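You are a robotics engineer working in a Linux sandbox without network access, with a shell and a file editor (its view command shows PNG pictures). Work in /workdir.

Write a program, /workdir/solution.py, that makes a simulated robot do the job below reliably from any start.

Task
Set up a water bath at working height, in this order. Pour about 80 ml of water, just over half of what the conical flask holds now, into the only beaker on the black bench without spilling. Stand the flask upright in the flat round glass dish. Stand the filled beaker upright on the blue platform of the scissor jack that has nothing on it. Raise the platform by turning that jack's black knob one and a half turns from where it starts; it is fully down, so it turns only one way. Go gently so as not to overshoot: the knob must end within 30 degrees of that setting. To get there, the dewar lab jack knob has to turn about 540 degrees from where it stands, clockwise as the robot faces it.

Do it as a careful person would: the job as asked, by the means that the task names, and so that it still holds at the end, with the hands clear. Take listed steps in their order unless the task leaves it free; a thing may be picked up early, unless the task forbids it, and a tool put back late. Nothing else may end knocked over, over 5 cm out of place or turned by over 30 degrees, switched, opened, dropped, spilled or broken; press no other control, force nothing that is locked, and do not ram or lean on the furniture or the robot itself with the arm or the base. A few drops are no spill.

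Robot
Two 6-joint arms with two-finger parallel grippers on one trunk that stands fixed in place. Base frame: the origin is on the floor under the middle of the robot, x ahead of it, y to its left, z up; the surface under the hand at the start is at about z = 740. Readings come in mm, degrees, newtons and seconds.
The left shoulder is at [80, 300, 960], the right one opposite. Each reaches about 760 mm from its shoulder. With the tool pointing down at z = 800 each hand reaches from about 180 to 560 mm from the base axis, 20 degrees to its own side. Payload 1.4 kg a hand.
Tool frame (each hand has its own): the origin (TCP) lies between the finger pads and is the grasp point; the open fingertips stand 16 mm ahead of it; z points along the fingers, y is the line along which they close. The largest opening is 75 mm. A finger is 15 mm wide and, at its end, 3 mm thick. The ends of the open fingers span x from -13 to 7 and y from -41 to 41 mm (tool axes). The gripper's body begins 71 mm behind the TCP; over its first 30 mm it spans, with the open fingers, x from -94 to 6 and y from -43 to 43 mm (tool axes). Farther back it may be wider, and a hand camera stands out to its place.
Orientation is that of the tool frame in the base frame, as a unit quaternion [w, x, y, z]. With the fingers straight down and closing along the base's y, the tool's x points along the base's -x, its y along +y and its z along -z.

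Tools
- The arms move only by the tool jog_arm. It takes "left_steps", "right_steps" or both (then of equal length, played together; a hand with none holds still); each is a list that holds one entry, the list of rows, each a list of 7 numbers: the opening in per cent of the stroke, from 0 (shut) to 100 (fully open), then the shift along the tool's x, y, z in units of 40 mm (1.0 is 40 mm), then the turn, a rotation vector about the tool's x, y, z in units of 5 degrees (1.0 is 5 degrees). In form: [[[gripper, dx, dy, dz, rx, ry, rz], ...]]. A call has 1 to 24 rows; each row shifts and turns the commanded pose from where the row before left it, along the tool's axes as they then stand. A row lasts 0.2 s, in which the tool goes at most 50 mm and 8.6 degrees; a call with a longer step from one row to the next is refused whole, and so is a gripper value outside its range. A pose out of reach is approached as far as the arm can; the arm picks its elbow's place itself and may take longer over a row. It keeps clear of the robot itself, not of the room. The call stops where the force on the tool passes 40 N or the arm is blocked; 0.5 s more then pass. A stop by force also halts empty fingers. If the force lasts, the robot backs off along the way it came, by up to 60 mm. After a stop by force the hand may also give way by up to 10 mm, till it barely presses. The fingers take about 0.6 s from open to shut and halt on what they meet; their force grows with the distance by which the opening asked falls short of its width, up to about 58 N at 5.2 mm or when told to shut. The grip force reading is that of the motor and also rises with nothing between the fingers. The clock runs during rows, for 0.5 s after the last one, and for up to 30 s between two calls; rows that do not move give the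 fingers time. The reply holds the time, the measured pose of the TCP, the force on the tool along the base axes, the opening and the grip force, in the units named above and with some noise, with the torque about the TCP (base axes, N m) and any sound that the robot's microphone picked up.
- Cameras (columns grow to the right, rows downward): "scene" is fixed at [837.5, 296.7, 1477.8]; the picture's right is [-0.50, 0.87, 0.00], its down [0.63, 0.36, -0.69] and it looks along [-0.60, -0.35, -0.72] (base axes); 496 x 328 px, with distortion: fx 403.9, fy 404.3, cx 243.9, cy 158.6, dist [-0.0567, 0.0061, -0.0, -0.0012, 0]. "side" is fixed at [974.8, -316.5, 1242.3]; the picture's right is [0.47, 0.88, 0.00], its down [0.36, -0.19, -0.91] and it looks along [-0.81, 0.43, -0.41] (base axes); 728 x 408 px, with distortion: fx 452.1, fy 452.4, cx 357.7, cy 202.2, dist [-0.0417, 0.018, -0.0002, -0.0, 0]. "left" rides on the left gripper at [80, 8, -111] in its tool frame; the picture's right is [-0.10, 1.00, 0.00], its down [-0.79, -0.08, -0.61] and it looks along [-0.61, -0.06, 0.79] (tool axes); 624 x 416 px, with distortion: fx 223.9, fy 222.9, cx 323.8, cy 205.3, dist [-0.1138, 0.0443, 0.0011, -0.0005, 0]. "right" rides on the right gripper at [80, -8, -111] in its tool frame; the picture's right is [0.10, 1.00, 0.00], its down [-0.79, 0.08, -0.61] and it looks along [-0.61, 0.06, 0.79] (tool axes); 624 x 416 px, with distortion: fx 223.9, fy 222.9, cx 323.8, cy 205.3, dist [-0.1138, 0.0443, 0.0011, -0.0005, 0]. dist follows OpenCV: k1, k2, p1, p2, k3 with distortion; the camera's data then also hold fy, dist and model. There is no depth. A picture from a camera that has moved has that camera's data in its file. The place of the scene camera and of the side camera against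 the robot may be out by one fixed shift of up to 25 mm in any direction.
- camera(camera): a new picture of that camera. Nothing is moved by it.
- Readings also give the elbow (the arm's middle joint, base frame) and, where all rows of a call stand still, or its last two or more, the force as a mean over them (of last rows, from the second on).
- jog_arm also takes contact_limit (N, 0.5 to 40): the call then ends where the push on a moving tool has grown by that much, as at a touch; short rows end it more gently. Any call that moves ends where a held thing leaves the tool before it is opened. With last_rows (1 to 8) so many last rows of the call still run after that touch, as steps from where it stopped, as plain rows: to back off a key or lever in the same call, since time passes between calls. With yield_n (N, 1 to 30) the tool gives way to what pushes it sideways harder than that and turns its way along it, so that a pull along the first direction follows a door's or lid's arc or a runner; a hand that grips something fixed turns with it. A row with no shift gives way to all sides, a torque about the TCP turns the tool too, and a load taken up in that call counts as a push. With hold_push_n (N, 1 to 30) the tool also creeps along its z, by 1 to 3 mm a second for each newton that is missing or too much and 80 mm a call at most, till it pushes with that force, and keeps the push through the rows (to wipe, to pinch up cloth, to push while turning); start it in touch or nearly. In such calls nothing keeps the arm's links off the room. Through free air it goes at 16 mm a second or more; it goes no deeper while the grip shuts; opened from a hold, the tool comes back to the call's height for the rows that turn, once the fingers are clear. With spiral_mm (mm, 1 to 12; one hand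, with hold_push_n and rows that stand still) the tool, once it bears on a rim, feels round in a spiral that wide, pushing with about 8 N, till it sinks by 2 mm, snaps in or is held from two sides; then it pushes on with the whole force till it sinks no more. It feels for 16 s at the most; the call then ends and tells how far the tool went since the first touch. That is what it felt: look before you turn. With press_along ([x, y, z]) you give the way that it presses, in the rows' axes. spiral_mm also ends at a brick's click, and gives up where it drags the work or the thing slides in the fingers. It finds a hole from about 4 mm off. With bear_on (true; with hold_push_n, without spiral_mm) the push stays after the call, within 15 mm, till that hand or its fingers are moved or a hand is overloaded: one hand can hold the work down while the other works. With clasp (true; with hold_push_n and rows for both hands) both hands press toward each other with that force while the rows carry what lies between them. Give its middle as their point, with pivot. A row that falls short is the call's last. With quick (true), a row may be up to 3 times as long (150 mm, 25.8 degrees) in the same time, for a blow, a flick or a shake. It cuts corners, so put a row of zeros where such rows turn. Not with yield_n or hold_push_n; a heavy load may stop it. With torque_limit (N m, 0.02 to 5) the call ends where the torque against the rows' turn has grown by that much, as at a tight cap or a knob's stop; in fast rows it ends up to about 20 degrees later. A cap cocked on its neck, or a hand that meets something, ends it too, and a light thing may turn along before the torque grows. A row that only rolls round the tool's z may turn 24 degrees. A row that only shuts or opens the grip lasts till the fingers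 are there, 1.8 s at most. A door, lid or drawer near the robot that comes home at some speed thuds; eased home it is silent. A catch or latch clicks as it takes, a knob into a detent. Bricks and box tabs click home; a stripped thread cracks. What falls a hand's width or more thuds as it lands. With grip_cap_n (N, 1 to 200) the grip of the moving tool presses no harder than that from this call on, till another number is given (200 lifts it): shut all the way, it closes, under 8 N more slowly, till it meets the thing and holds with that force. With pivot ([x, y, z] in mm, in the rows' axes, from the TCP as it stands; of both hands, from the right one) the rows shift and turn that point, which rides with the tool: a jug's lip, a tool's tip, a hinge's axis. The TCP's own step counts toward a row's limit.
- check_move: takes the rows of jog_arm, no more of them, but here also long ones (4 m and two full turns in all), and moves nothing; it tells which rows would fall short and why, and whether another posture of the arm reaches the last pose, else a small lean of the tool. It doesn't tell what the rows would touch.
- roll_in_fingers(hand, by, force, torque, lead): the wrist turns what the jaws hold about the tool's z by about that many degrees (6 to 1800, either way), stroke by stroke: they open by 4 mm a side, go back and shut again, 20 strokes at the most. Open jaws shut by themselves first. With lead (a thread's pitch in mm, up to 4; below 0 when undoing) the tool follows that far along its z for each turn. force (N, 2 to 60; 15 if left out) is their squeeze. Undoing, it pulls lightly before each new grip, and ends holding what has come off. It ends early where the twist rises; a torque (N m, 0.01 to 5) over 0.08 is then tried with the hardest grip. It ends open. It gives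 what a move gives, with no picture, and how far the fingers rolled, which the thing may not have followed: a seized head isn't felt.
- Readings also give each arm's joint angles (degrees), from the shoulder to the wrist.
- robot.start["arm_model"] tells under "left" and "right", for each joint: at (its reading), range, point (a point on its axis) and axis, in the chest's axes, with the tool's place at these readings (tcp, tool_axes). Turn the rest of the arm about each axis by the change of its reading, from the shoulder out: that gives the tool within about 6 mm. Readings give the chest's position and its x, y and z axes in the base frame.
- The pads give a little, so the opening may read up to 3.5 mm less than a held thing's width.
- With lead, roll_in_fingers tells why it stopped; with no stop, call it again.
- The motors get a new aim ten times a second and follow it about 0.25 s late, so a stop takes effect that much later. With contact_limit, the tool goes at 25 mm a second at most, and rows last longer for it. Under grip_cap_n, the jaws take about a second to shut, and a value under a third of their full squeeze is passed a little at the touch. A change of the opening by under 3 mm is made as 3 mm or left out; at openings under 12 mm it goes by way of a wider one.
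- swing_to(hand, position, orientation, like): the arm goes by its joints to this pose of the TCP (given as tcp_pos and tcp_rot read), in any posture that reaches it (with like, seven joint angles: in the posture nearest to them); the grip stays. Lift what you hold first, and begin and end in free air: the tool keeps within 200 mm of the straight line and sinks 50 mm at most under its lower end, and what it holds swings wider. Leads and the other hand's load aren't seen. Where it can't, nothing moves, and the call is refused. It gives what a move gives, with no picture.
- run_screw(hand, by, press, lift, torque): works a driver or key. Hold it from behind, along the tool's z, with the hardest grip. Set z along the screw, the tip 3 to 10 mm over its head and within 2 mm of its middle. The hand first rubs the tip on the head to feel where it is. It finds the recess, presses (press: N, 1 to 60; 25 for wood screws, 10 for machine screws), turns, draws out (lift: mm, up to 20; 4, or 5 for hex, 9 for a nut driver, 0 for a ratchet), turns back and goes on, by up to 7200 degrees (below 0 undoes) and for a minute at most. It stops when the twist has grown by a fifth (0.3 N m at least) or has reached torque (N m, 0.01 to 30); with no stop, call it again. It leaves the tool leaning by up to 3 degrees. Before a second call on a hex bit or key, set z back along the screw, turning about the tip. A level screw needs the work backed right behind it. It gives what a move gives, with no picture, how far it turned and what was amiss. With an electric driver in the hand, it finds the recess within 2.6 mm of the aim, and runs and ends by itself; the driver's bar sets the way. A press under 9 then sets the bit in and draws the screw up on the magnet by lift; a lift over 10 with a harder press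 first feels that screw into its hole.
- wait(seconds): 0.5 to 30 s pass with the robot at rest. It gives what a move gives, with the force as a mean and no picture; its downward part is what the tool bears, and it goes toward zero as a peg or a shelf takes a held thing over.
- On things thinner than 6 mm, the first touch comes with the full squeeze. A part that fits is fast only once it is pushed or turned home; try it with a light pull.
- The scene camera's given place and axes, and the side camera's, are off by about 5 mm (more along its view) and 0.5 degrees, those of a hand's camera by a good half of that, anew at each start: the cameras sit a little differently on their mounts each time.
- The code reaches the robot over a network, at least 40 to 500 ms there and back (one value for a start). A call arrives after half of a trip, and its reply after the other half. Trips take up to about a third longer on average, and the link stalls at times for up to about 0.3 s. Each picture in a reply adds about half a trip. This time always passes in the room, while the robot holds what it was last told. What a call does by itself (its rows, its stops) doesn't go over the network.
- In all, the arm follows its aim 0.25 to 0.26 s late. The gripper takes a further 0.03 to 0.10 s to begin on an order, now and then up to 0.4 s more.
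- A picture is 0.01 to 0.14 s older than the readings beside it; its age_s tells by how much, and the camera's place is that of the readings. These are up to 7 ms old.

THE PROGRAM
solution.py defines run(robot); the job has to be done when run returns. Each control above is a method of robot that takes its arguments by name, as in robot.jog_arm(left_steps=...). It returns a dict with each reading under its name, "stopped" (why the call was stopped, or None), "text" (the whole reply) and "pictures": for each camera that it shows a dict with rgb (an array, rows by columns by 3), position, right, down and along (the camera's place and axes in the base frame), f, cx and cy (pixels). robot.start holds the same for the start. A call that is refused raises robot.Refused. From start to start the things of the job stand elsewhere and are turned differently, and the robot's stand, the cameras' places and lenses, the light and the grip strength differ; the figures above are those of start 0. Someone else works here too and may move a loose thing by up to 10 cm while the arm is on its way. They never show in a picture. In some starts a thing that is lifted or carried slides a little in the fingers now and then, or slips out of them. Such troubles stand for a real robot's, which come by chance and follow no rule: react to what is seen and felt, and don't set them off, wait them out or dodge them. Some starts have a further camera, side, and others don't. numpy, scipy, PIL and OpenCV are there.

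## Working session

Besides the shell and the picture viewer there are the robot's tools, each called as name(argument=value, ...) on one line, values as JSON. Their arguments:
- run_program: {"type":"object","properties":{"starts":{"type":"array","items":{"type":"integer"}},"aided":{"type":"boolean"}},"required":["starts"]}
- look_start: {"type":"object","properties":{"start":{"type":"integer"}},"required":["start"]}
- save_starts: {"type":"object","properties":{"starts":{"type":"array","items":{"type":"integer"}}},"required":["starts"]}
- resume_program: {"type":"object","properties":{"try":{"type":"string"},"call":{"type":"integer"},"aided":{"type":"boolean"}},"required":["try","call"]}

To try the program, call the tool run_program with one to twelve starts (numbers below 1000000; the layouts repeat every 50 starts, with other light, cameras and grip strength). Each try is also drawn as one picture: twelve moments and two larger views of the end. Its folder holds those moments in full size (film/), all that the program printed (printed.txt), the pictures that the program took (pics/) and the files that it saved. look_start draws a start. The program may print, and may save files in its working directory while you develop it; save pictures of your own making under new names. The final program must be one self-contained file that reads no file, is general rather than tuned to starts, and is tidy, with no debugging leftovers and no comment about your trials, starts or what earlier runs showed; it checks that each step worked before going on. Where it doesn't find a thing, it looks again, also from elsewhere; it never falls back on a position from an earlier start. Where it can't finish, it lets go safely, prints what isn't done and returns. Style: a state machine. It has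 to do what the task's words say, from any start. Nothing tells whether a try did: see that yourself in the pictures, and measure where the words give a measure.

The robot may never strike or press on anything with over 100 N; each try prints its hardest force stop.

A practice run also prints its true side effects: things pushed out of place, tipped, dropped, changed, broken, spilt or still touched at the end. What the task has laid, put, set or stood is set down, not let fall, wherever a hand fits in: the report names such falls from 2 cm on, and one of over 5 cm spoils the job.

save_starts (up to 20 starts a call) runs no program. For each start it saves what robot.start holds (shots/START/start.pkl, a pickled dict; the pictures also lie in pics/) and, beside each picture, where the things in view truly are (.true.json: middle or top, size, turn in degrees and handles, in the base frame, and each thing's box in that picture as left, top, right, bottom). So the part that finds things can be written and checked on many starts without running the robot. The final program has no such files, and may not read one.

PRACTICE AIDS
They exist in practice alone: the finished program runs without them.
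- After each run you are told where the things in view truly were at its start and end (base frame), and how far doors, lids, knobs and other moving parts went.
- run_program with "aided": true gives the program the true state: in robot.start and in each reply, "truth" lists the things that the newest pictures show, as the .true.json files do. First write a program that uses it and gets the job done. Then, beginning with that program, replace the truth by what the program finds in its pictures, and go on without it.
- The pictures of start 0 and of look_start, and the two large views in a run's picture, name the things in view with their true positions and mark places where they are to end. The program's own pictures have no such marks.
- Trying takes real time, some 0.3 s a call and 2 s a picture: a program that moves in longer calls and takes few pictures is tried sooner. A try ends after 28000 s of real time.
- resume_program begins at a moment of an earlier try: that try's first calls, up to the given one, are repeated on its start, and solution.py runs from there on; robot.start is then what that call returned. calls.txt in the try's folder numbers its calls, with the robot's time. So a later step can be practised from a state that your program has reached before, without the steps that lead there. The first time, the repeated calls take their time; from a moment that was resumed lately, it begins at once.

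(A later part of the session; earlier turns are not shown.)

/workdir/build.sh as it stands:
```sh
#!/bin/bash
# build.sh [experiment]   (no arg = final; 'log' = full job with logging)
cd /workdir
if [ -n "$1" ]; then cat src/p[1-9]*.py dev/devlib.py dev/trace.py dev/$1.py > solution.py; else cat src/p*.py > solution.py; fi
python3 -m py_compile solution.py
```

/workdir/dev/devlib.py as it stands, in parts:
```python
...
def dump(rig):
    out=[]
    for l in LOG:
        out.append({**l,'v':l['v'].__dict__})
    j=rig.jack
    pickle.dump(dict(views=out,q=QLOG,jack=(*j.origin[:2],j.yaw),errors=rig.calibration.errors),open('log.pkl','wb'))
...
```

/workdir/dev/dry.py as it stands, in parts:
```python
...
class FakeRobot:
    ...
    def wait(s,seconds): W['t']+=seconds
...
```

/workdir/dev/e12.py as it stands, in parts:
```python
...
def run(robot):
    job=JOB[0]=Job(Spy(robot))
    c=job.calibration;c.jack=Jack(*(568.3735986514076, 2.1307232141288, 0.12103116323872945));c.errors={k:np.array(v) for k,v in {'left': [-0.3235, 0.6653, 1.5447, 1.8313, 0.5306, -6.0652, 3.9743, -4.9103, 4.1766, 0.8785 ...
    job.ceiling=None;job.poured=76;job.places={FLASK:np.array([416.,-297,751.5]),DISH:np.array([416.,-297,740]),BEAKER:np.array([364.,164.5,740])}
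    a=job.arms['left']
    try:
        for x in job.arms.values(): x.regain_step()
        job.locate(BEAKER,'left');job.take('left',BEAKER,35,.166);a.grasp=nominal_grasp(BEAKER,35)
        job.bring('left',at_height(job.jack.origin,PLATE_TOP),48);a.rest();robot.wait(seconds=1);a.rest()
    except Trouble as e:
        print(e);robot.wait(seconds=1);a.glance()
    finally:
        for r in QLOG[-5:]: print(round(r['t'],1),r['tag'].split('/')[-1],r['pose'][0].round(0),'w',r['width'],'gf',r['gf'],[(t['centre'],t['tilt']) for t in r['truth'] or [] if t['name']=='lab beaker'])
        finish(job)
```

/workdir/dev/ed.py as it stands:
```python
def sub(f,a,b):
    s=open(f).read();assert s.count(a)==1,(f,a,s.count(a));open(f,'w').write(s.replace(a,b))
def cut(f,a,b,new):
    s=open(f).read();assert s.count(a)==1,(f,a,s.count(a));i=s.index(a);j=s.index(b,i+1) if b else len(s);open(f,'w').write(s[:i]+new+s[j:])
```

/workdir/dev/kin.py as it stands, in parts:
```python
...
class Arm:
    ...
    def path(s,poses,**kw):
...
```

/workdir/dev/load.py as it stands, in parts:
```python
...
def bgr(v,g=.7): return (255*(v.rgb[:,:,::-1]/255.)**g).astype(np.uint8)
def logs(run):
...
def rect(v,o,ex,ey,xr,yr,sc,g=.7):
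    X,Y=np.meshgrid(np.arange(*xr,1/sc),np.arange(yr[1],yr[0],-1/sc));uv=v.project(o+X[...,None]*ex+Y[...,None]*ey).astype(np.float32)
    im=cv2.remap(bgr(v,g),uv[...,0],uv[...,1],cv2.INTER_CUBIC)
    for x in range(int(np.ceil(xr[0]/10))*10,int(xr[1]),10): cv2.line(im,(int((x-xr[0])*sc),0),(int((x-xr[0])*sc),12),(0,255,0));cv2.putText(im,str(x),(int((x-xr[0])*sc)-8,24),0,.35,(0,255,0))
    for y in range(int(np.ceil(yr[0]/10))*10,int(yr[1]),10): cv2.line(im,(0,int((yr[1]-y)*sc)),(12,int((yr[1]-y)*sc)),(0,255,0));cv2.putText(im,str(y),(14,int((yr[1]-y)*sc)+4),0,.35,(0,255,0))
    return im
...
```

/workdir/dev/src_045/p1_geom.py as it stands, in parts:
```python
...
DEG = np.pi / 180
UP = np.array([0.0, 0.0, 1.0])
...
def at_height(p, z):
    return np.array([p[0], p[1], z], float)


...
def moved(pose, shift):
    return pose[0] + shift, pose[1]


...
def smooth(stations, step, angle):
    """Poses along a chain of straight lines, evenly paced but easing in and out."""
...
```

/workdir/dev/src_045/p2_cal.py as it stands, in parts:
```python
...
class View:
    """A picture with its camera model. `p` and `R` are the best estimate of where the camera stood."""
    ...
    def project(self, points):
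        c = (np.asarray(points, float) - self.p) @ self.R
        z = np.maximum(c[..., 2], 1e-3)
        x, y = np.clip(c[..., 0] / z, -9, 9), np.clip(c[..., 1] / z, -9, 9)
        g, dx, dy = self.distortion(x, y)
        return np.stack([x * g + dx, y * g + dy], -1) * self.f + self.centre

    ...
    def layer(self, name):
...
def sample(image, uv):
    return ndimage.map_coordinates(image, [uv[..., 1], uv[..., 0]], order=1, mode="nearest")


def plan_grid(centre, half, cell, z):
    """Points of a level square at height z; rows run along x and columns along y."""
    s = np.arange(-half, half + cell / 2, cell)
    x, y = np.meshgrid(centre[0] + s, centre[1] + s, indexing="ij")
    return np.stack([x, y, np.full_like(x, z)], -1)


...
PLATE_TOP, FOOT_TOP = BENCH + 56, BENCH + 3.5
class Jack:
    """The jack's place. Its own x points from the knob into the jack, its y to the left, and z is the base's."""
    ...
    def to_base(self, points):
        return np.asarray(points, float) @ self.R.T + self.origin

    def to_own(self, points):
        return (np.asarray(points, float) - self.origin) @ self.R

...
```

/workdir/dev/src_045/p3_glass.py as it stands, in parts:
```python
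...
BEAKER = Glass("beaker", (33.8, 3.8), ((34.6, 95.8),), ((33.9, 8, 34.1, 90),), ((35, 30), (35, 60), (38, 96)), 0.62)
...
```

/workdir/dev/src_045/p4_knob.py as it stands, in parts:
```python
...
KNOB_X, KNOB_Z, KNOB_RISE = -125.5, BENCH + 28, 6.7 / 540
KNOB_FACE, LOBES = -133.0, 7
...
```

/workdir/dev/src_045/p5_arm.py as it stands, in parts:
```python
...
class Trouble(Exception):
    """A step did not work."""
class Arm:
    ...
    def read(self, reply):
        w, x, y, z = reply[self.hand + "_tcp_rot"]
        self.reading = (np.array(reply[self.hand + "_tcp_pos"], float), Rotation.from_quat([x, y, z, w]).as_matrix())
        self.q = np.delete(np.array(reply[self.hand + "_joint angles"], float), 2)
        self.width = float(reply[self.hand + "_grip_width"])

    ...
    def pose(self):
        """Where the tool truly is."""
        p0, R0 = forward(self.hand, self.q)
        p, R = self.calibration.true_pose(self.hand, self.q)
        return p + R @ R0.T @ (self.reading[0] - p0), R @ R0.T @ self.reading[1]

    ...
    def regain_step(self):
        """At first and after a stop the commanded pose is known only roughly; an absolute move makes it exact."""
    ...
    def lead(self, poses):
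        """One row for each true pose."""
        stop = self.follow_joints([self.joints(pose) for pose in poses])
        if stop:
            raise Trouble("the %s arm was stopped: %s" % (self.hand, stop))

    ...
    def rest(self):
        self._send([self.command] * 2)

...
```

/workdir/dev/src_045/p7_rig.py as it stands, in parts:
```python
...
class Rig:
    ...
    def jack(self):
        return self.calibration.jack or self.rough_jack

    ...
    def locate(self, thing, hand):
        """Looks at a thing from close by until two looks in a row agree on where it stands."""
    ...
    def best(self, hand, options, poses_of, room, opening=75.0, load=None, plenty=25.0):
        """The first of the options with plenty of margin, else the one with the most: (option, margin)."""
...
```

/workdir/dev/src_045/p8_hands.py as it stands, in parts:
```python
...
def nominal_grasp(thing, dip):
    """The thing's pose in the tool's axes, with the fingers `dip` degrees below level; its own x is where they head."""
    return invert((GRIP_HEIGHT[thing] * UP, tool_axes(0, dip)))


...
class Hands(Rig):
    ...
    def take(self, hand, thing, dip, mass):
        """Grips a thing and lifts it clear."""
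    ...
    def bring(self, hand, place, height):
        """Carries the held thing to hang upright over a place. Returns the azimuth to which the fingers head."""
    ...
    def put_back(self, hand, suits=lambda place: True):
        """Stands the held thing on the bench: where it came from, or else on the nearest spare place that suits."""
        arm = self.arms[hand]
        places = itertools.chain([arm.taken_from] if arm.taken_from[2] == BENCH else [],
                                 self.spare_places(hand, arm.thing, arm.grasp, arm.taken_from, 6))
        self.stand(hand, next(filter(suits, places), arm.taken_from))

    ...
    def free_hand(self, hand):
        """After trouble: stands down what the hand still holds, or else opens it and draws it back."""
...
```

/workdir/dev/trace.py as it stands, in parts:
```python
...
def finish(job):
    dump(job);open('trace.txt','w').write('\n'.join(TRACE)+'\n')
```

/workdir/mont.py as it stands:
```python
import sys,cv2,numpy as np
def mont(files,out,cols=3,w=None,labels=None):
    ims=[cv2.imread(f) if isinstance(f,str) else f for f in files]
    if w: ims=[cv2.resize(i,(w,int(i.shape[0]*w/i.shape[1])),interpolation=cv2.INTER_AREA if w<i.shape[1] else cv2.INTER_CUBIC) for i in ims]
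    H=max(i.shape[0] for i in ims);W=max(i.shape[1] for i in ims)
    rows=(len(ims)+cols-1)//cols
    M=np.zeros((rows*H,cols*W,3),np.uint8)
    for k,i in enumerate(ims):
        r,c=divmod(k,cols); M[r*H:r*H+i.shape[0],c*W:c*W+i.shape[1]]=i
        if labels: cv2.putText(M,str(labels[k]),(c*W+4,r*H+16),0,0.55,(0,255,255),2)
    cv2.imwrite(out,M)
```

resume_program(try="046_start164", call=218, aided=true)

```text
start 164: the program ran to its end; ended at 343 s after 24 calls; force stops 0; side effects: beaker a is still touched; picture: runs/049_start164/film.png
truly, at the start (base frame, mm): conical flask middle [611.0, -181.0, 812.0], turned 119.0 degrees; lab beaker middle [377.0, 164.0, 787.0], turned -134.0 degrees; petri dish middle [421.0, -295.0, 747.0], turned -109.0 degrees; dewar lab jack top top [580.0, 0.0, 796.0], turned -90.0 degrees; dewar lab jack knob middle [483.0, 0.0, 768.0], turned to -0.0 degrees (shut 0.0, open 5040.0); wiping cloth middle [457.0, 478.0, 741.0], its own corners [[334.0, 604.0, 741.0], [330.0, 365.0, 741.0], [571.0, 358.0, 741.0], [576.0, 597.0, 741.0]], 100% lying open; lid middle [640.0, 360.0, 829.0], turned -90.0 degrees; silica sand jar middle [640.0, 360.0, 786.0], turned -90.0 degrees; soapy water tray middle [628.0, -400.0, 761.0], turned -90.0 degrees; lab thermometer middle [360.0, -550.0, 745.0], turned -90.0 degrees; silica gel jar middle [640.0, 440.0, 786.0], turned -90.0 degrees; marker pen middle [430.0, -600.0, 749.0], turned -90.0 degrees; dewar lab jack thrust collar middle [490.0, 0.0, 768.0], slid to -0.0 (shut -2.0, open 70.0); front organiser lid middle [747.0, 277.0, 896.0], turned to -0.0 degrees (shut 0.0, open 100.0); dewar lab jack lower inner arm middle [536.0, 0.0, 764.0], turned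 to -0.0 degrees (shut -2.0, open 62.0); dewar lab jack upper inner arm middle [548.0, 0.0, 779.0], turned to -0.0 degrees (shut -2.0, open 62.0)
truly, at the end (base frame, mm): conical flask middle [424.0, -295.0, 824.0], turned 105.0 degrees; lab beaker middle [579.0, 0.0, 893.0], turned -100.0 degrees; petri dish middle [424.0, -296.0, 747.0], turned -111.0 degrees; dewar lab jack top top [580.0, 0.0, 796.0], turned -90.0 degrees; dewar lab jack knob middle [483.0, 0.0, 768.0], turned to -0.0 degrees (shut 0.0, open 5040.0); dewar lab jack platform middle [580.0, 0.0, 793.0], slid to -0.0 (shut 0.0, open 126.0); dewar lab jack upper inner arm middle [548.0, 0.0, 779.0], turned to -0.0 degrees (shut -2.0, open 62.0); dewar lab jack upper outer arm middle [612.0, 0.0, 779.0], turned to -0.0 degrees (shut -2.0, open 62.0); dewar lab jack lower inner arm middle [536.0, 0.0, 764.0], turned to -0.0 degrees (shut -2.0, open 62.0); dewar lab jack lower outer arm middle [624.0, 0.0, 764.0], turned to -0.0 degrees (shut -2.0, open 62.0); dewar lab jack middle [580.0, 0.0, 748.0], turned -90.0 degrees; dewar lab jack thrust collar middle [490.0, 0.0, 768.0], slid to -0.0 (shut -2.0, open 70.0); front organiser lid middle [747.0, 277.0, 896.0], turned to -0.0 degrees (shut 0.0, open 100.0); method sheet middle [834.0, -146.0, 740.0], its own corners [[707.0, -53.0, 740.0], [705.0, -235.0, 740.0], [962.0, -239.0, 740.0], [964.0, -57.0, 740.0]], 100% lying open; second organiser lid middle [804.0, 277.0, 896.0], turned to -0.0 degrees (shut 0.0, open 100.0); spare valve knob middle [903.0, -68.0, 755.0], turned to -0.0 degrees (shut 0.0, open 180.0)
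truly, parts that move: dewar lab jack knob turns from 0 (shut) to 5040 (open) degrees: -0 at the start, -0 to -0 on the way, -0 at the end; dewar lab jack thrust collar slides from -2 (shut) to 70 (open) mm: -0 at the start, -0 to -0 on the way, -0 at the end; front organiser lid turns from 0 (shut) to 100 (open) degrees: -0 at the start, -0 to -0 on the way, -0 at the end; dewar lab jack lower inner arm turns from -2 (shut) to 62 (open) degrees: -0 at the start, -0 to -0 on the way, -0 at the end; dewar lab jack upper inner arm turns from -2 (shut) to 62 (open) degrees: -0 at the start, -0 to -0 on the way, -0 at the end; second organiser lid turns from 0 (shut) to 100 (open) degrees: -0 at the start, -0 to -0 on the way, -0 at the end; dewar lab jack platform slides from 0 (shut) to 126 (open) mm: -0 at the start, -0 to -0 on the way, -0 at the end; dewar lab jack upper outer arm turns from -2 (shut) to 62 (open) degrees: -0 at the start, -0 to -0 on the way, -0 at the end
331.4 take [360. 167. 817.] w 68.4 gf 51.9 [([376.0, 164.0, 815.0], 0)]
332.4 check_grip [360. 166. 817.] w 68.4 gf 51.5 [([376.0, 164.0, 815.0], 0)]
339.6 carry [569.   3. 891.] w 68.4 gf 52.1 [([579.0, 0.0, 893.0], 1)]
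340.6  [569.   3. 891.] w 68.4 gf 51.9 [([579.0, 0.0, 893.0], 1)]
343.3  [569.   3. 892.] w 68.4 gf 51.6 [([579.0, 0.0, 893.0], 1)]
```

```bash
cd /workdir && python3 - <<'EOF'
exec(open('/workdir/dev/ed.py').read())
cut('dev/e12.py',"    try:\n        for x in",None,'''    def B(): return [(t['centre'],t['tilt']) for t in LAST[0]['truth'] or [] if t['name']=='lab beaker']
    try:
        for x in job.arms.values(): x.regain_step()
        for rep in range(4):
          try:
            job.locate(BEAKER,'left');job.take('left',BEAKER,35,.166);a.grasp=nominal_grasp(BEAKER,35);p0=a.aim;t0=LAST[0]['time_s']
            for k in range(12):
                a.lead(smooth([a.aim,moved(p0,70*UP),moved(p0,70*UP+[50,30,0])] if k%2==0 else [a.aim,moved(p0,70*UP),p0],14,3))
                d=a.pose[0][2]-B()[0][0][2]
                if abs(d)>7 or abs(a.width-a.held_width)>1: raise Trouble('slid %.0f'%d)
            print('nothing');job.put_back('left')
          except Trouble as e:
            print(str(e)[-70:-45] or e,'dt %.1f'%(LAST[0]['time_s']-t0) if 't0' in dir() else '','tcp',a.pose[0].round(),'w',a.width,'gf',QLOG[-1]['gf'],B());robot.wait(seconds=1);a.rest();print('  then w',a.width,B())
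            if B()[0][1]>60: break
            if a.thing and QLOG[-1]['stopped'] is None and B()[0][0][2]<790 and a.pose[0][2]>850: a.held_width=99
            job.free_hand('left')
    finally: finish(job)
''')
EOF
./build.sh e12
```

```text
(no output)
```

resume_program(try="046_start164", call=218, aided=true)

```text
start 164: the program ran to its end; ended at 635 s after 181 calls; force stops 0; side effects: none; picture: runs/050_start164/film.png
truly, at the start (base frame, mm): conical flask middle [611.0, -181.0, 812.0], turned 119.0 degrees; lab beaker middle [377.0, 164.0, 787.0], turned -134.0 degrees; petri dish middle [421.0, -295.0, 747.0], turned -109.0 degrees; dewar lab jack top top [580.0, 0.0, 796.0], turned -90.0 degrees; dewar lab jack knob middle [483.0, 0.0, 768.0], turned to -0.0 degrees (shut 0.0, open 5040.0); wiping cloth middle [457.0, 478.0, 741.0], its own corners [[334.0, 604.0, 741.0], [330.0, 365.0, 741.0], [571.0, 358.0, 741.0], [576.0, 597.0, 741.0]], 100% lying open; lid middle [640.0, 360.0, 829.0], turned -90.0 degrees; silica sand jar middle [640.0, 360.0, 786.0], turned -90.0 degrees; soapy water tray middle [628.0, -400.0, 761.0], turned -90.0 degrees; lab thermometer middle [360.0, -550.0, 745.0], turned -90.0 degrees; silica gel jar middle [640.0, 440.0, 786.0], turned -90.0 degrees; marker pen middle [430.0, -600.0, 749.0], turned -90.0 degrees; dewar lab jack thrust collar middle [490.0, 0.0, 768.0], slid to -0.0 (shut -2.0, open 70.0); front organiser lid middle [747.0, 277.0, 896.0], turned to -0.0 degrees (shut 0.0, open 100.0); dewar lab jack lower inner arm middle [536.0, 0.0, 764.0], turned to -0.0 degrees (shut -2.0, open 62.0); dewar lab jack upper inner arm middle [548.0, 0.0, 779.0], turned to -0.0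 degrees (shut -2.0, open 62.0)
truly, at the end (base frame, mm): conical flask middle [424.0, -295.0, 824.0], turned 105.0 degrees; lab beaker middle [385.0, 158.0, 787.0], turned -135.0 degrees; petri dish middle [424.0, -296.0, 747.0], turned -111.0 degrees; dewar lab jack top top [580.0, 0.0, 796.0], turned -90.0 degrees; dewar lab jack knob middle [483.0, 0.0, 768.0], turned to -0.0 degrees (shut 0.0, open 5040.0); dewar lab jack thrust collar middle [490.0, 0.0, 768.0], slid to -0.0 (shut -2.0, open 70.0); wiping cloth middle [457.0, 478.0, 741.0], its own corners [[334.0, 604.0, 741.0], [330.0, 365.0, 741.0], [571.0, 358.0, 741.0], [576.0, 597.0, 741.0]], 100% lying open; dewar lab jack lower inner arm middle [536.0, 0.0, 764.0], turned to -0.0 degrees (shut -2.0, open 62.0); dewar lab jack upper inner arm middle [548.0, 0.0, 779.0], turned to -0.0 degrees (shut -2.0, open 62.0); dewar lab jack platform middle [580.0, 0.0, 793.0], slid to -0.0 (shut 0.0, open 126.0); lid middle [640.0, 360.0, 829.0], turned -90.0 degrees; silica sand jar middle [640.0, 360.0, 786.0], turned -90.0 degrees; dewar lab jack middle [580.0, 0.0, 748.0], turned -90.0 degrees; dewar lab jack upper outer arm middle [612.0, 0.0, 779.0], turned to -0.0 degrees (shut -2.0, open 62.0); dewar lab jack lower outer arm middle [624.0, 0.0, 764.0], turned to -0.0 degrees (shut -2.0, open 62.0); soapy water tray middle [628.0, -400.0, 761.0], turned -90.0 degrees
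truly, parts that move: dewar lab jack knob turns from 0 (shut) to 5040 (open) degrees: -0 at the start, -0 to -0 on the way, -0 at the end; dewar lab jack thrust collar slides from -2 (shut) to 70 (open) mm: -0 at the start, -0 to -0 on the way, -0 at the end; front organiser lid turns from 0 (shut) to 100 (open) degrees: -0 at the start, -0 to -0 on the way, -0 at the end; dewar lab jack lower inner arm turns from -2 (shut) to 62 (open) degrees: -0 at the start, -0 to -0 on the way, -0 at the end; dewar lab jack upper inner arm turns from -2 (shut) to 62 (open) degrees: -0 at the start, -0 to -0 on the way, -0 at the end; second organiser lid turns from 0 (shut) to 100 (open) degrees: -0 at the start, -0 to -0 on the way, -0 at the end; dewar lab jack platform slides from 0 (shut) to 126 (open) mm: -0 at the start, -0 to -0 on the way, -0 at the end; dewar lab jack upper outer arm turns from -2 (shut) to 62 (open) degrees: -0 at the start, -0 to -0 on the way, -0 at the end
slid 0 dt 29.6 tcp [410. 196. 886.] w 67.3 gf 46.6 [([419.0, 200.0, 886.0], 3)]
  then w 67.3 [([420.0, 200.0, 886.0], 3)]
nothing
nothing
nothing
```

```bash
cd /workdir
cat > dev/bk.py <<'EOF'
import glob,re,collections
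H=collections.Counter();W=[]
for f in sorted(glob.glob('/workdir/runs/0[34]*/trace.txt')):
    L=[l for l in open(f) if 'FIT beaker' in l]
    for a,b in zip(L[::2],L[1::2]):
        d,m,t=re.findall(r'ddip (\S+) m (\S+) true tilt (\S+)',a)[0];m2=float(re.findall(r' m (\S+)',b)[0])
        if t!='None' and float(m)>.62 and m2<float(m):
            H[(abs(float(d)),int(t))]+=1
for d in sorted({k[0] for k in H}): print(d,{k[1]:v for k,v in sorted(H.items()) if k[0]==d})
import pickle,numpy as np
for f in sorted(glob.glob('/workdir/runs/04[3-6]*/log.pkl')):
    Q=pickle.load(open(f,'rb'))['q']
    for h in('left','right'):
        seg=[]
        for r in [r for r in Q if r['hand']==h]+[dict(grasp=None)]:
            if r['grasp'] is not None and r['width']>25: seg.append((r['width'],r['gf']))
            elif seg:
                s=np.array(seg);W.append((s[0,0],s[:,0].max()-s[0,0],s[:,0].min()-s[0,0],s[0,1]));seg=[]
W=np.array(W);np.set_printoptions(precision=1,suppress=True,linewidth=170)
for n,s in(('beaker',W[:,0]>55),('flask',W[:,0]<55)):
    print(n,len(W[s]),'width',np.percentile(W[s,0],[0,10,50,90,100]),'up',np.sort(W[s,1])[-12:],'down',np.sort(W[s,2])[:5],'gf',np.percentile(W[s,3],[0,50,100]))
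EOF
python3 dev/bk.py; cat src/p6_plan.py
```

```text
0.0 {0: 44, 1: 34, 2: 2}
2.0 {0: 47, 1: 34}
3.0 {5: 1}
4.0 {0: 17, 1: 3, 6: 1}
6.0 {0: 6, 6: 1}
beaker 43 width [67.2 67.5 69.  69.8 70.8] up [0. 0. 0. 0. 0. 0. 0. 0. 0. 0. 0. 0.] down [-1.3 -1.2 -1.1 -1.1 -0.8] gf [49.2 57.1 60.2]
flask 86 width [33.2 34.3 35.1 36.  38. ] up [0.  0.  0.  0.  0.  0.  0.2 1.  1.3 1.6 1.6 1.7] down [-2.4 -1.6 -1.2 -1.1 -1.1] gf [49.5 55.6 60.7]


# ---------------------------------------------------------------- what the arms must keep clear of

SHOULDER_PLATE = ((-100, -450, 795), (168, 450, 853))
BENCH_EDGE = -238.0
FAR_FROM_TIPS = np.r_[3:5, 8:28]  # among the balls that cover an arm


def look_pose(hand, point, az, elevation, distance, above=22.0, roll=0.0):
    """Tool pose whose camera looks toward `az` and down at a point that lies `above` degrees up the picture."""
    sight = rot_z(az) @ rot_y(90 + elevation)
    R = sight @ rot_z(90 + roll) @ rot_x(-above) @ CAMERA_AXES[hand].T
    return point - distance * sight[:, 2] - R @ CAMERA_PLACE[hand], R


def arm_balls(arm, q, opening=75.0):
    """Balls (x, y, z, radius) that cover the arm at these joint readings; the first ten are the fingers."""
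    points, R = arm.calibration.true_chain(arm.hand, q)
    g = opening / 2
    tool = np.array([(x, s * (g + y), z, r) for s in (1, -1) for x, y, z, r in (
        (-3, 2, 8, 9), (-10, 7, -20, 15), (-15, 13, -55, 20), (-50, 13, -60, 17), (-82, 13, -64, 12))]
        + [(x, y, -84, 24) for x in (-22, -66) for y in (-24, 24)]
        + [(-44, 0, z, 35) for z in (-115, -145, -175)]
        + [(88, 0, -121, 24), (50, 0, -125, 11), (20, 0, -125, 11)], float)
    upward = unit(points[3] - points[2])
    outward = np.cross(upward, rot_z(-SIDE[arm.hand] * q[0])[:, 1])
    links = [(*(points[3] + 55 * outward), 42), (*points[2], 45), (*points[1], 50)]
    links += [(*(points[1] + (points[2] - points[1]) * t), 38) for t in (0.25, 0.5, 0.75)]
    links += [(*(points[0] + (points[1] - points[0]) * t), 40) for t in (0.4, 0.7)]
    return np.vstack([balls_at(tool, (points[-1], R)), links])


def box_gap(points, low, high):
    d = np.maximum(np.asarray(low) - points, points - np.asarray(high))
    return np.linalg.norm(np.maximum(d, 0), axis=1) + np.minimum(d.max(1), 0)


def post_gap(points, place, radius, top):
    d = np.c_[np.linalg.norm(points[:, :2] - place[:2], axis=1) - radius, points[:, 2] - top]
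    return np.linalg.norm(np.maximum(d, 0), axis=1) + np.minimum(d.max(1), 0)


class Room:
    """Free space: above the bench, off the robot, the jack, the glassware and the clutter round the work area."""

    def __init__(self, jack, posts=(), other_arm=None, ceiling_of_unknown=None):
        self.jack, self.posts, self.other_arm, self.unknown = jack, list(posts), other_arm, ceiling_of_unknown

    def hides(self, eye, point):
        """Whether the robot's body, or a tall thing that stands elsewhere, is in the way of a look at a point."""
        share = np.linspace(0, 1, 15)
        line = eye + (point - eye) * share[:, None]
        tall = [post for post in self.posts if apart(post[0], point) > 75 and post[2] > point[2] + 50]
        return (np.min([box_gap(line, *SHOULDER_PLATE)] + [post_gap(line, *post) for post in tall], axis=0) < 42 * share).any()

    def gaps(self, balls, bench=True):
        p, own = balls[:, :3], self.jack.to_own(balls[:, :3])
        gaps = [p[:, 2] - BENCH * bench,
                box_gap(p, *SHOULDER_PLATE),
                post_gap(p, np.array([-40.0, 0]), 40, 2000),
                box_gap(own, (*-PLATE_HALF, 0), (*PLATE_HALF, PLATE_TOP)),
                box_gap(own, (-128, -28, 0), (0, 28, PLATE_TOP)),
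                box_gap(own, (139, 124, 0), (900, 900, 905)), box_gap(own, (60, 360, 0), (900, 900, 818)) - 27,
                box_gap(own, (115, -900, 0), (900, -280, 935)), box_gap(own, (0, -900, 0), (900, -325, 785)),
                box_gap(own, (-120, -900, 0), (900, -570, 960))]
        gaps += [post_gap(p, *post) for post in self.posts]
        if self.unknown is not None:
            gaps.append(box_gap(own, (-250, -900, 0), (900, 900, self.unknown)))
        gaps = np.min(gaps, axis=0) - balls[:, 3]
        return gaps if self.other_arm is None else np.minimum(gaps, self.arm_gaps(balls))

    def arm_gaps(self, balls):
        apart = np.linalg.norm(balls[:, None, :3] - self.other_arm[None, :, :3], axis=2) - self.other_arm[:, 3]
        return apart.min(1) - balls[:, 3] - 15

    def clearance(self, arm, q, opening=75.0, load=None):
        """Least gap, in mm, between the room and the arm with the balls that it carries (tool axes)."""
        balls = arm_balls(arm, q, opening)
        carried = balls[:0] if load is None else balls_at(load, arm.calibration.true_pose(arm.hand, q))
        outer = np.vstack([balls[:22], carried])
        return min(self.gaps(np.vstack([balls, carried])).min(),
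                   (post_gap(outer[:, :3], arm_root(arm.hand), 62, 1010) - outer[:, 3]).min())


def joint_line(hand, a, b, step=30.0, angle=7.0):
    """Joint angles from a (left out) to b, in steps that move the tool by about `step` mm and `angle` degrees."""
    poses = [forward(hand, a + (b - a) * t) for t in np.linspace(0, 1, 5)]
    need = max(max(np.linalg.norm(v[0] - u[0]) / step, np.linalg.norm(turn_of(u[1].T @ v[1])) / angle)
               for u, v in zip(poses, poses[1:]))
    n = max(1, int(np.ceil(4 * need)))
    return [a + (b - a) * k / n for k in range(1, n + 1)]


def find_route(arm, goal, room, wanted=15.0):
    """A path of joint angles for the empty hand: direct, or by way of raised postures. None if all are blocked."""
    hand, start = arm.hand, arm.target

    def raised(q, up, back=0.0):
        p, R = forward(hand, q)
        for share in (1.0, 0.7, 0.4):
            for lean in (0, 10, 20, 35):
                higher = inverse(hand, (p + share * (up * UP - back * R[:, 2]),
                                        turn(-lean * rot_z(-SIDE[hand] * q[0])[:, 1]) @ R))
                if joint_margin(higher) > 0:
                    return higher
        return q

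    at_start, at_goal = (room.clearance(arm, q, arm.width) - 2 for q in (start, goal))
    tucked = np.array([(start[0] + goal[0]) / 2, 0, 80, 60, 90, (start[5] + goal[5]) / 2])
    ways = [[]] + [via for way in ((45, 30), (60, 0), (110, 60), (130, 0), (220, 0)) for via in (
        [raised(start, *way)], [raised(goal, *way)], [raised(start, *way), raised(goal, *way)])]
    ways += [[raised(start, *way), *middle, raised(goal, *way)] for way in ((110, 60), (130, 0))
             for middle in ([tucked], [np.r_[start[0], tucked[1:]], np.r_[goal[0], tucked[1:]]])]
    best = (None, -6.0)
    for via in ways:
        stations = [start, *via, goal]
        path = [q for a, b in zip(stations, stations[1:]) for q in joint_line(hand, a, b)]
        gone = np.cumsum([np.linalg.norm(forward(hand, a)[0] - forward(hand, b)[0]) for a, b in zip([start] + path, path)])
        needed = np.minimum(wanted, np.minimum(at_start + gone / 8, max(at_goal, 0) + (gone[-1] - gone) / 8))
        spare = min(room.clearance(arm, q, arm.width) - gap for q, gap in zip(path, needed))
        if spare > best[1]:
            best = (path, spare)
        if spare >= 0:
            break
    return best[0]
```

```bash
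cd /workdir && python3 - <<'EOF'
exec(open('/workdir/dev/ed.py').read())
cut('dev/e12.py',"    try:\n        for x in",None,'''    try:
        for x in job.arms.values(): x.regain_step()
        job.locate(BEAKER,'left');job.take('left',BEAKER,35,.166);a.grasp=nominal_grasp(BEAKER,35)
        job.bring('left',at_height(job.jack.origin,PLATE_TOP),28)
    except Trouble as e: print(str(e)[27:75])
    finally:
        a.rest();robot.wait(seconds=1);a.rest()
        for r in QLOG[-4:]: print(round(r['t'],1),r['tag'].split('/')[-1],r['pose'][0].round(0),'w',r['width'],'gf',r['gf'],[(t['centre'],t['tilt']) for t in r['truth'] or [] if t['name']=='lab beaker'])
        finish(job)
''')
EOF
sed -i 's/^SHUT=0/SHUT=66/' dev/e12.py && ./build.sh e12
```

```text
(no output)
```

resume_program(try="046_start164", call=218, aided=true)

```text
start 164: the program ran to its end; ended at 340 s after 23 calls; force stops 0; side effects: none; picture: runs/051_start164/film.png
truly, at the start (base frame, mm): conical flask middle [611.0, -181.0, 812.0], turned 119.0 degrees; lab beaker middle [377.0, 164.0, 787.0], turned -134.0 degrees; petri dish middle [421.0, -295.0, 747.0], turned -109.0 degrees; dewar lab jack top top [580.0, 0.0, 796.0], turned -90.0 degrees; dewar lab jack knob middle [483.0, 0.0, 768.0], turned to -0.0 degrees (shut 0.0, open 5040.0); wiping cloth middle [457.0, 478.0, 741.0], its own corners [[334.0, 604.0, 741.0], [330.0, 365.0, 741.0], [571.0, 358.0, 741.0], [576.0, 597.0, 741.0]], 100% lying open; lid middle [640.0, 360.0, 829.0], turned -90.0 degrees; silica sand jar middle [640.0, 360.0, 786.0], turned -90.0 degrees; soapy water tray middle [628.0, -400.0, 761.0], turned -90.0 degrees; lab thermometer middle [360.0, -550.0, 745.0], turned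 -90.0 degrees; silica gel jar middle [640.0, 440.0, 786.0], turned -90.0 degrees; marker pen middle [430.0, -600.0, 749.0], turned -90.0 degrees; dewar lab jack thrust collar middle [490.0, 0.0, 768.0], slid to -0.0 (shut -2.0, open 70.0); front organiser lid middle [747.0, 277.0, 896.0], turned to -0.0 degrees (shut 0.0, open 100.0); dewar lab jack lower inner arm middle [536.0, 0.0, 764.0], turned to -0.0 degrees (shut -2.0, open 62.0); dewar lab jack upper inner arm middle [548.0, 0.0, 779.0], turned to -0.0 degrees (shut -2.0, open 62.0)
truly, at the end (base frame, mm): conical flask middle [424.0, -295.0, 824.0], turned 105.0 degrees; lab beaker middle [451.0, 105.0, 787.0], turned -131.0 degrees; petri dish middle [424.0, -296.0, 747.0], turned -111.0 degrees; dewar lab jack top top [580.0, 0.0, 796.0], turned -90.0 degrees; dewar lab jack knob middle [483.0, 0.0, 768.0], turned to -0.0 degrees (shut 0.0, open 5040.0); dewar lab jack thrust collar middle [491.0, 0.0, 768.0], slid to -0.0 (shut -2.0, open 70.0); dewar lab jack upper inner arm middle [548.0, 0.0, 779.0], turned to -0.0 degrees (shut -2.0, open 62.0); dewar lab jack lower inner arm middle [536.0, 0.0, 764.0], turned to -0.0 degrees (shut -2.0, open 62.0); dewar lab jack platform middle [580.0, 0.0, 793.0], slid to -0.0 (shut 0.0, open 126.0); dewar lab jack upper outer arm middle [612.0, 0.0, 779.0], turned to -0.0 degrees (shut -2.0, open 62.0); dewar lab jack middle [580.0, 0.0, 748.0], turned -90.0 degrees; dewar lab jack lower outer arm middle [624.0, 0.0, 764.0], turned to -0.0 degrees (shut -2.0, open 62.0); lid middle [640.0, 360.0, 829.0], turned -90.0 degrees; front organiser lid middle [747.0, 277.0, 896.0], turned to -0.0 degrees (shut 0.0, open 100.0); silica sand jar middle [640.0, 360.0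, 786.0], turned -90.0 degrees; second organiser lid middle [804.0, 277.0, 896.0], turned to -0.0 degrees (shut 0.0, open 100.0)
truly, parts that move: dewar lab jack knob turns from 0 (shut) to 5040 (open) degrees: -0 at the start, -0 to -0 on the way, -0 at the end; dewar lab jack thrust collar slides from -2 (shut) to 70 (open) mm: -0 at the start, -0 to -0 on the way, -0 at the end; front organiser lid turns from 0 (shut) to 100 (open) degrees: -0 at the start, -0 to -0 on the way, -0 at the end; dewar lab jack lower inner arm turns from -2 (shut) to 62 (open) degrees: -0 at the start, -0 to -0 on the way, -0 at the end; dewar lab jack upper inner arm turns from -2 (shut) to 62 (open) degrees: -0 at the start, -0 to -0 on the way, -0 at the end; second organiser lid turns from 0 (shut) to 100 (open) degrees: -0 at the start, -0 to -0 on the way, -0 at the end; dewar lab jack platform slides from 0 (shut) to 126 (open) mm: -0 at the start, -0 to -0 on the way, -0 at the end; dewar lab jack upper outer arm turns from -2 (shut) to 62 (open) degrees: -0 at the start, -0 to -0 on the way, -0 at the end
topped in row 15 (left hand): the held thing lef
332.2 check_grip [360. 167. 818.] w 68.8 gf 20.4 [([376.0, 164.0, 815.0], 0)]
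336.6 carry [467.  95. 884.] w 66.1 gf 0.1 [([451.0, 105.0, 787.0], 0)]
337.6  [467.  95. 884.] w 66.1 gf 0.1 [([451.0, 105.0, 787.0], 0)]
340.3  [467.  95. 884.] w 66.1 gf 0.2 [([451.0, 105.0, 787.0], 0)]
```

```bash
cd /workdir
cat > dev/kv.py <<'EOF'
exec(open('/workdir/dev/load.py').read())
D=logs(sys.argv[1]);V=[l for l in D['views'] if 'read_knob' in l['tag']];j=D['jack']
ims=[]
for l in V[:6]:
    t=next((t['now'] for t in l['truth'] if t['name']=='dewar lab jack knob'),0)
    ims.append(rect(l['v'],j.to_base([KNOB_FACE,0,KNOB_Z+KNOB_RISE*t]),-j.R[:,1],UP,(-36,36),(-36,36),2.9,.5)[:208,:208])
v=V[1]['v'];print(j.to_own(v.p))
cv2.imwrite('/tmp/k.png',np.hstack([bgr(v,.6),np.vstack([np.hstack(ims[:3]),np.hstack(ims[3:])])]))
EOF
python3 dev/kv.py 046_start165
```

```text
[-350.37 -156.99  849.92]
```

View /tmp/k.png

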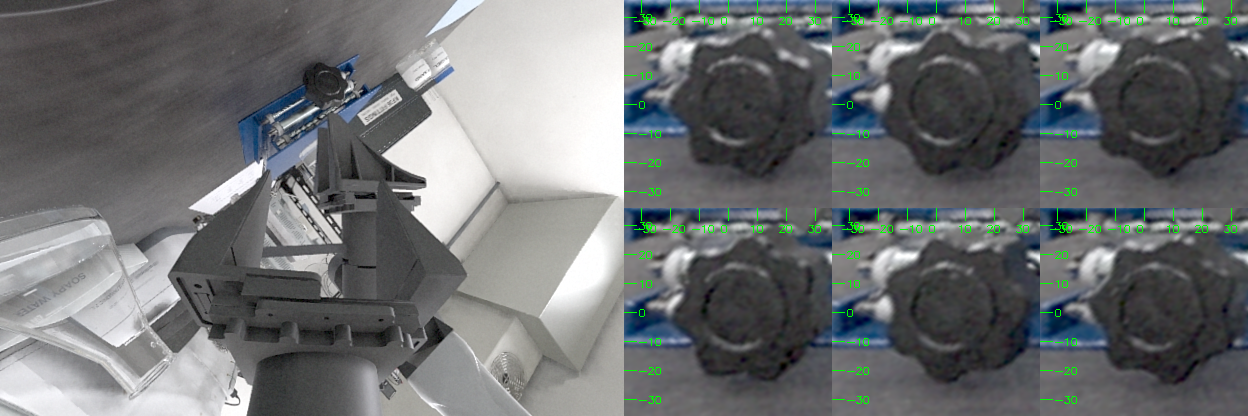

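```bash
cd /workdir && cat > dev/kcache.py <<'EOF'
exec(open('/workdir/dev/load.py').read())
F='/workdir/dev/knobs.pkl';C=pickle.load(open(F,'rb')) if os.path.exists(F) else {}
for d in sorted(sum([glob.glob('/workdir/runs/%s_start*'%r) for r in sys.argv[1:]],[])):
    n=os.path.basename(d)
    if n in C or not os.path.exists(d+'/log.pkl'): continue
    D=pickle.load(open(d+'/log.pkl','rb'));j=Jack(*D['jack']);out=[]
    for l in D['views']:
        if 'read_knob' not in l['tag']: continue
        t=next((t['now'] for t in l['truth'] or [] if t['name']=='dewar lab jack knob'),None)
        if t is None: continue
        v=View.__new__(View);v.__dict__.update(l['v']);v.layers={};v.rgb=cv2.imdecode(v.rgb,1);v.free=np.unpackbits(v.free).reshape(v.rgb.shape[:2])>0
        face=plan_grid((0,0),44.,.5,0);h=KNOB_Z+KNOB_RISE*t
        g=sample(v.layer('grey'),v.project(j.to_base(np.stack([KNOB_FACE+0*face[...,1],-face[...,0],h+face[...,1]],-1))))
        out.append((t,g.astype(np.float16),j.to_own(v.p)-[KNOB_FACE,0,h]))
    C[n]=out;del D
pickle.dump(C,open(F,'wb'));print(len(C),sum(map(len,C.values())))
EOF
python3 dev/kcache.py 040 041 042 043 044 045 046
cat > dev/kt2.py <<'EOF'
exec(open('/workdir/dev/load.py').read())
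C=pickle.load(open('/workdir/dev/knobs.pkl','rb'))
def phase(grey,eye,thick,half=36):
    k=int((44-half)*2);grey=grey[k:-k,k:-k].astype(np.float32) if k else grey.astype(np.float32)
    face=plan_grid((0,0),half,.5,0);right,up=face[...,0],face[...,1];radius=np.hypot(right,up)
    dark=np.percentile(grey[radius<20],40);light=np.clip((grey-dark)/(.25*dark),0,1).astype(np.float32)
    shift=np.array([-eye[1],eye[2]])/-eye[0]
    inner=slice(12,-12);best=(0,-1.)
    cuts=[(right[inner,inner]-d*shift[0],up[inner,inner]-d*shift[1]) for d in(np.linspace(0,thick,4) if thick else [0])]
    cuts=[(np.hypot(r,u),np.arctan2(r,u)) for r,u in cuts]
    for ph in np.arange(0,360/LOBES,1.):
        beyond=np.min([r-22-2*np.cos(LOBES*(a-ph*DEG)) for r,a in cuts],0)
        edge=(beyond*np.exp(-(beyond/3)**2)).astype(np.float32)
        edge=np.maximum(edge,0)/edge[edge>0].sum()-np.minimum(edge,0)/edge[edge<0].sum()
        m=float(cv2.matchTemplate(light,edge,cv2.TM_CCORR).max())
        if m>best[1]: best=(ph,m)
    return best
def job(a):
    n,thick,half=a;R=np.array([phase(g,e,thick,half) for t,g,e in C[n]]);T=np.array([c[0] for c in C[n]])
    z=np.exp(1j*(R[:,0]-T)*LOBES*DEG);err=np.angle(z/z.mean())/LOBES/DEG
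    e=C[n][0][2];return n,np.hypot(e[1],e[2])/-e[0],abs(err).max(),err.std(),R[:,1].min()
from multiprocessing import Pool
if __name__=='__main__':
  for thick,half in eval(sys.argv[1]):
    with Pool(2) as p: R=p.map(job,[(n,thick,half) for n in C if len(C[n])>5])
    A=np.array([r[1:] for r in R]);print(thick,half,'obl',np.percentile(A[:,0],[0,50,90,100]),'max err',np.sort(A[:,1])[-4:],'sd %.2f'%A[:,2].mean(),'match',np.sort(A[:,3])[:3],'med %.2f'%np.median(A[:,3]),[np.round(r[2:],2).tolist() for r in R if '165' in r[0]])
EOF
OMP_NUM_THREADS=1 python3 dev/kt2.py '[(0,36),(7,40),(10,40),(13,40)]'
```

```text
46 765
0 36 obl [0.54 0.58 0.61 0.81] max err [ 1.7   2.11  2.37 12.36] sd 0.65 match [0.49 0.6  0.61] med 0.70 [[12.36, 2.93, 0.49]]
7 40 obl [0.54 0.58 0.61 0.81] max err [2.87 3.66 4.72 8.07] sd 0.89 match [0.48 0.52 0.58] med 0.64 [[2.39, 0.94, 0.52]]
10 40 obl [0.54 0.58 0.61 0.81] max err [5.4  6.   8.72 9.56] sd 1.38 match [0.42 0.51 0.52] med 0.56 [[3.9, 1.33, 0.51]]
13 40 obl [0.54 0.58 0.61 0.81] max err [10.65 11.25 11.78 18.55] sd 1.78 match [0.37 0.47 0.47] med 0.51 [[4.86, 1.71, 0.47]]
```

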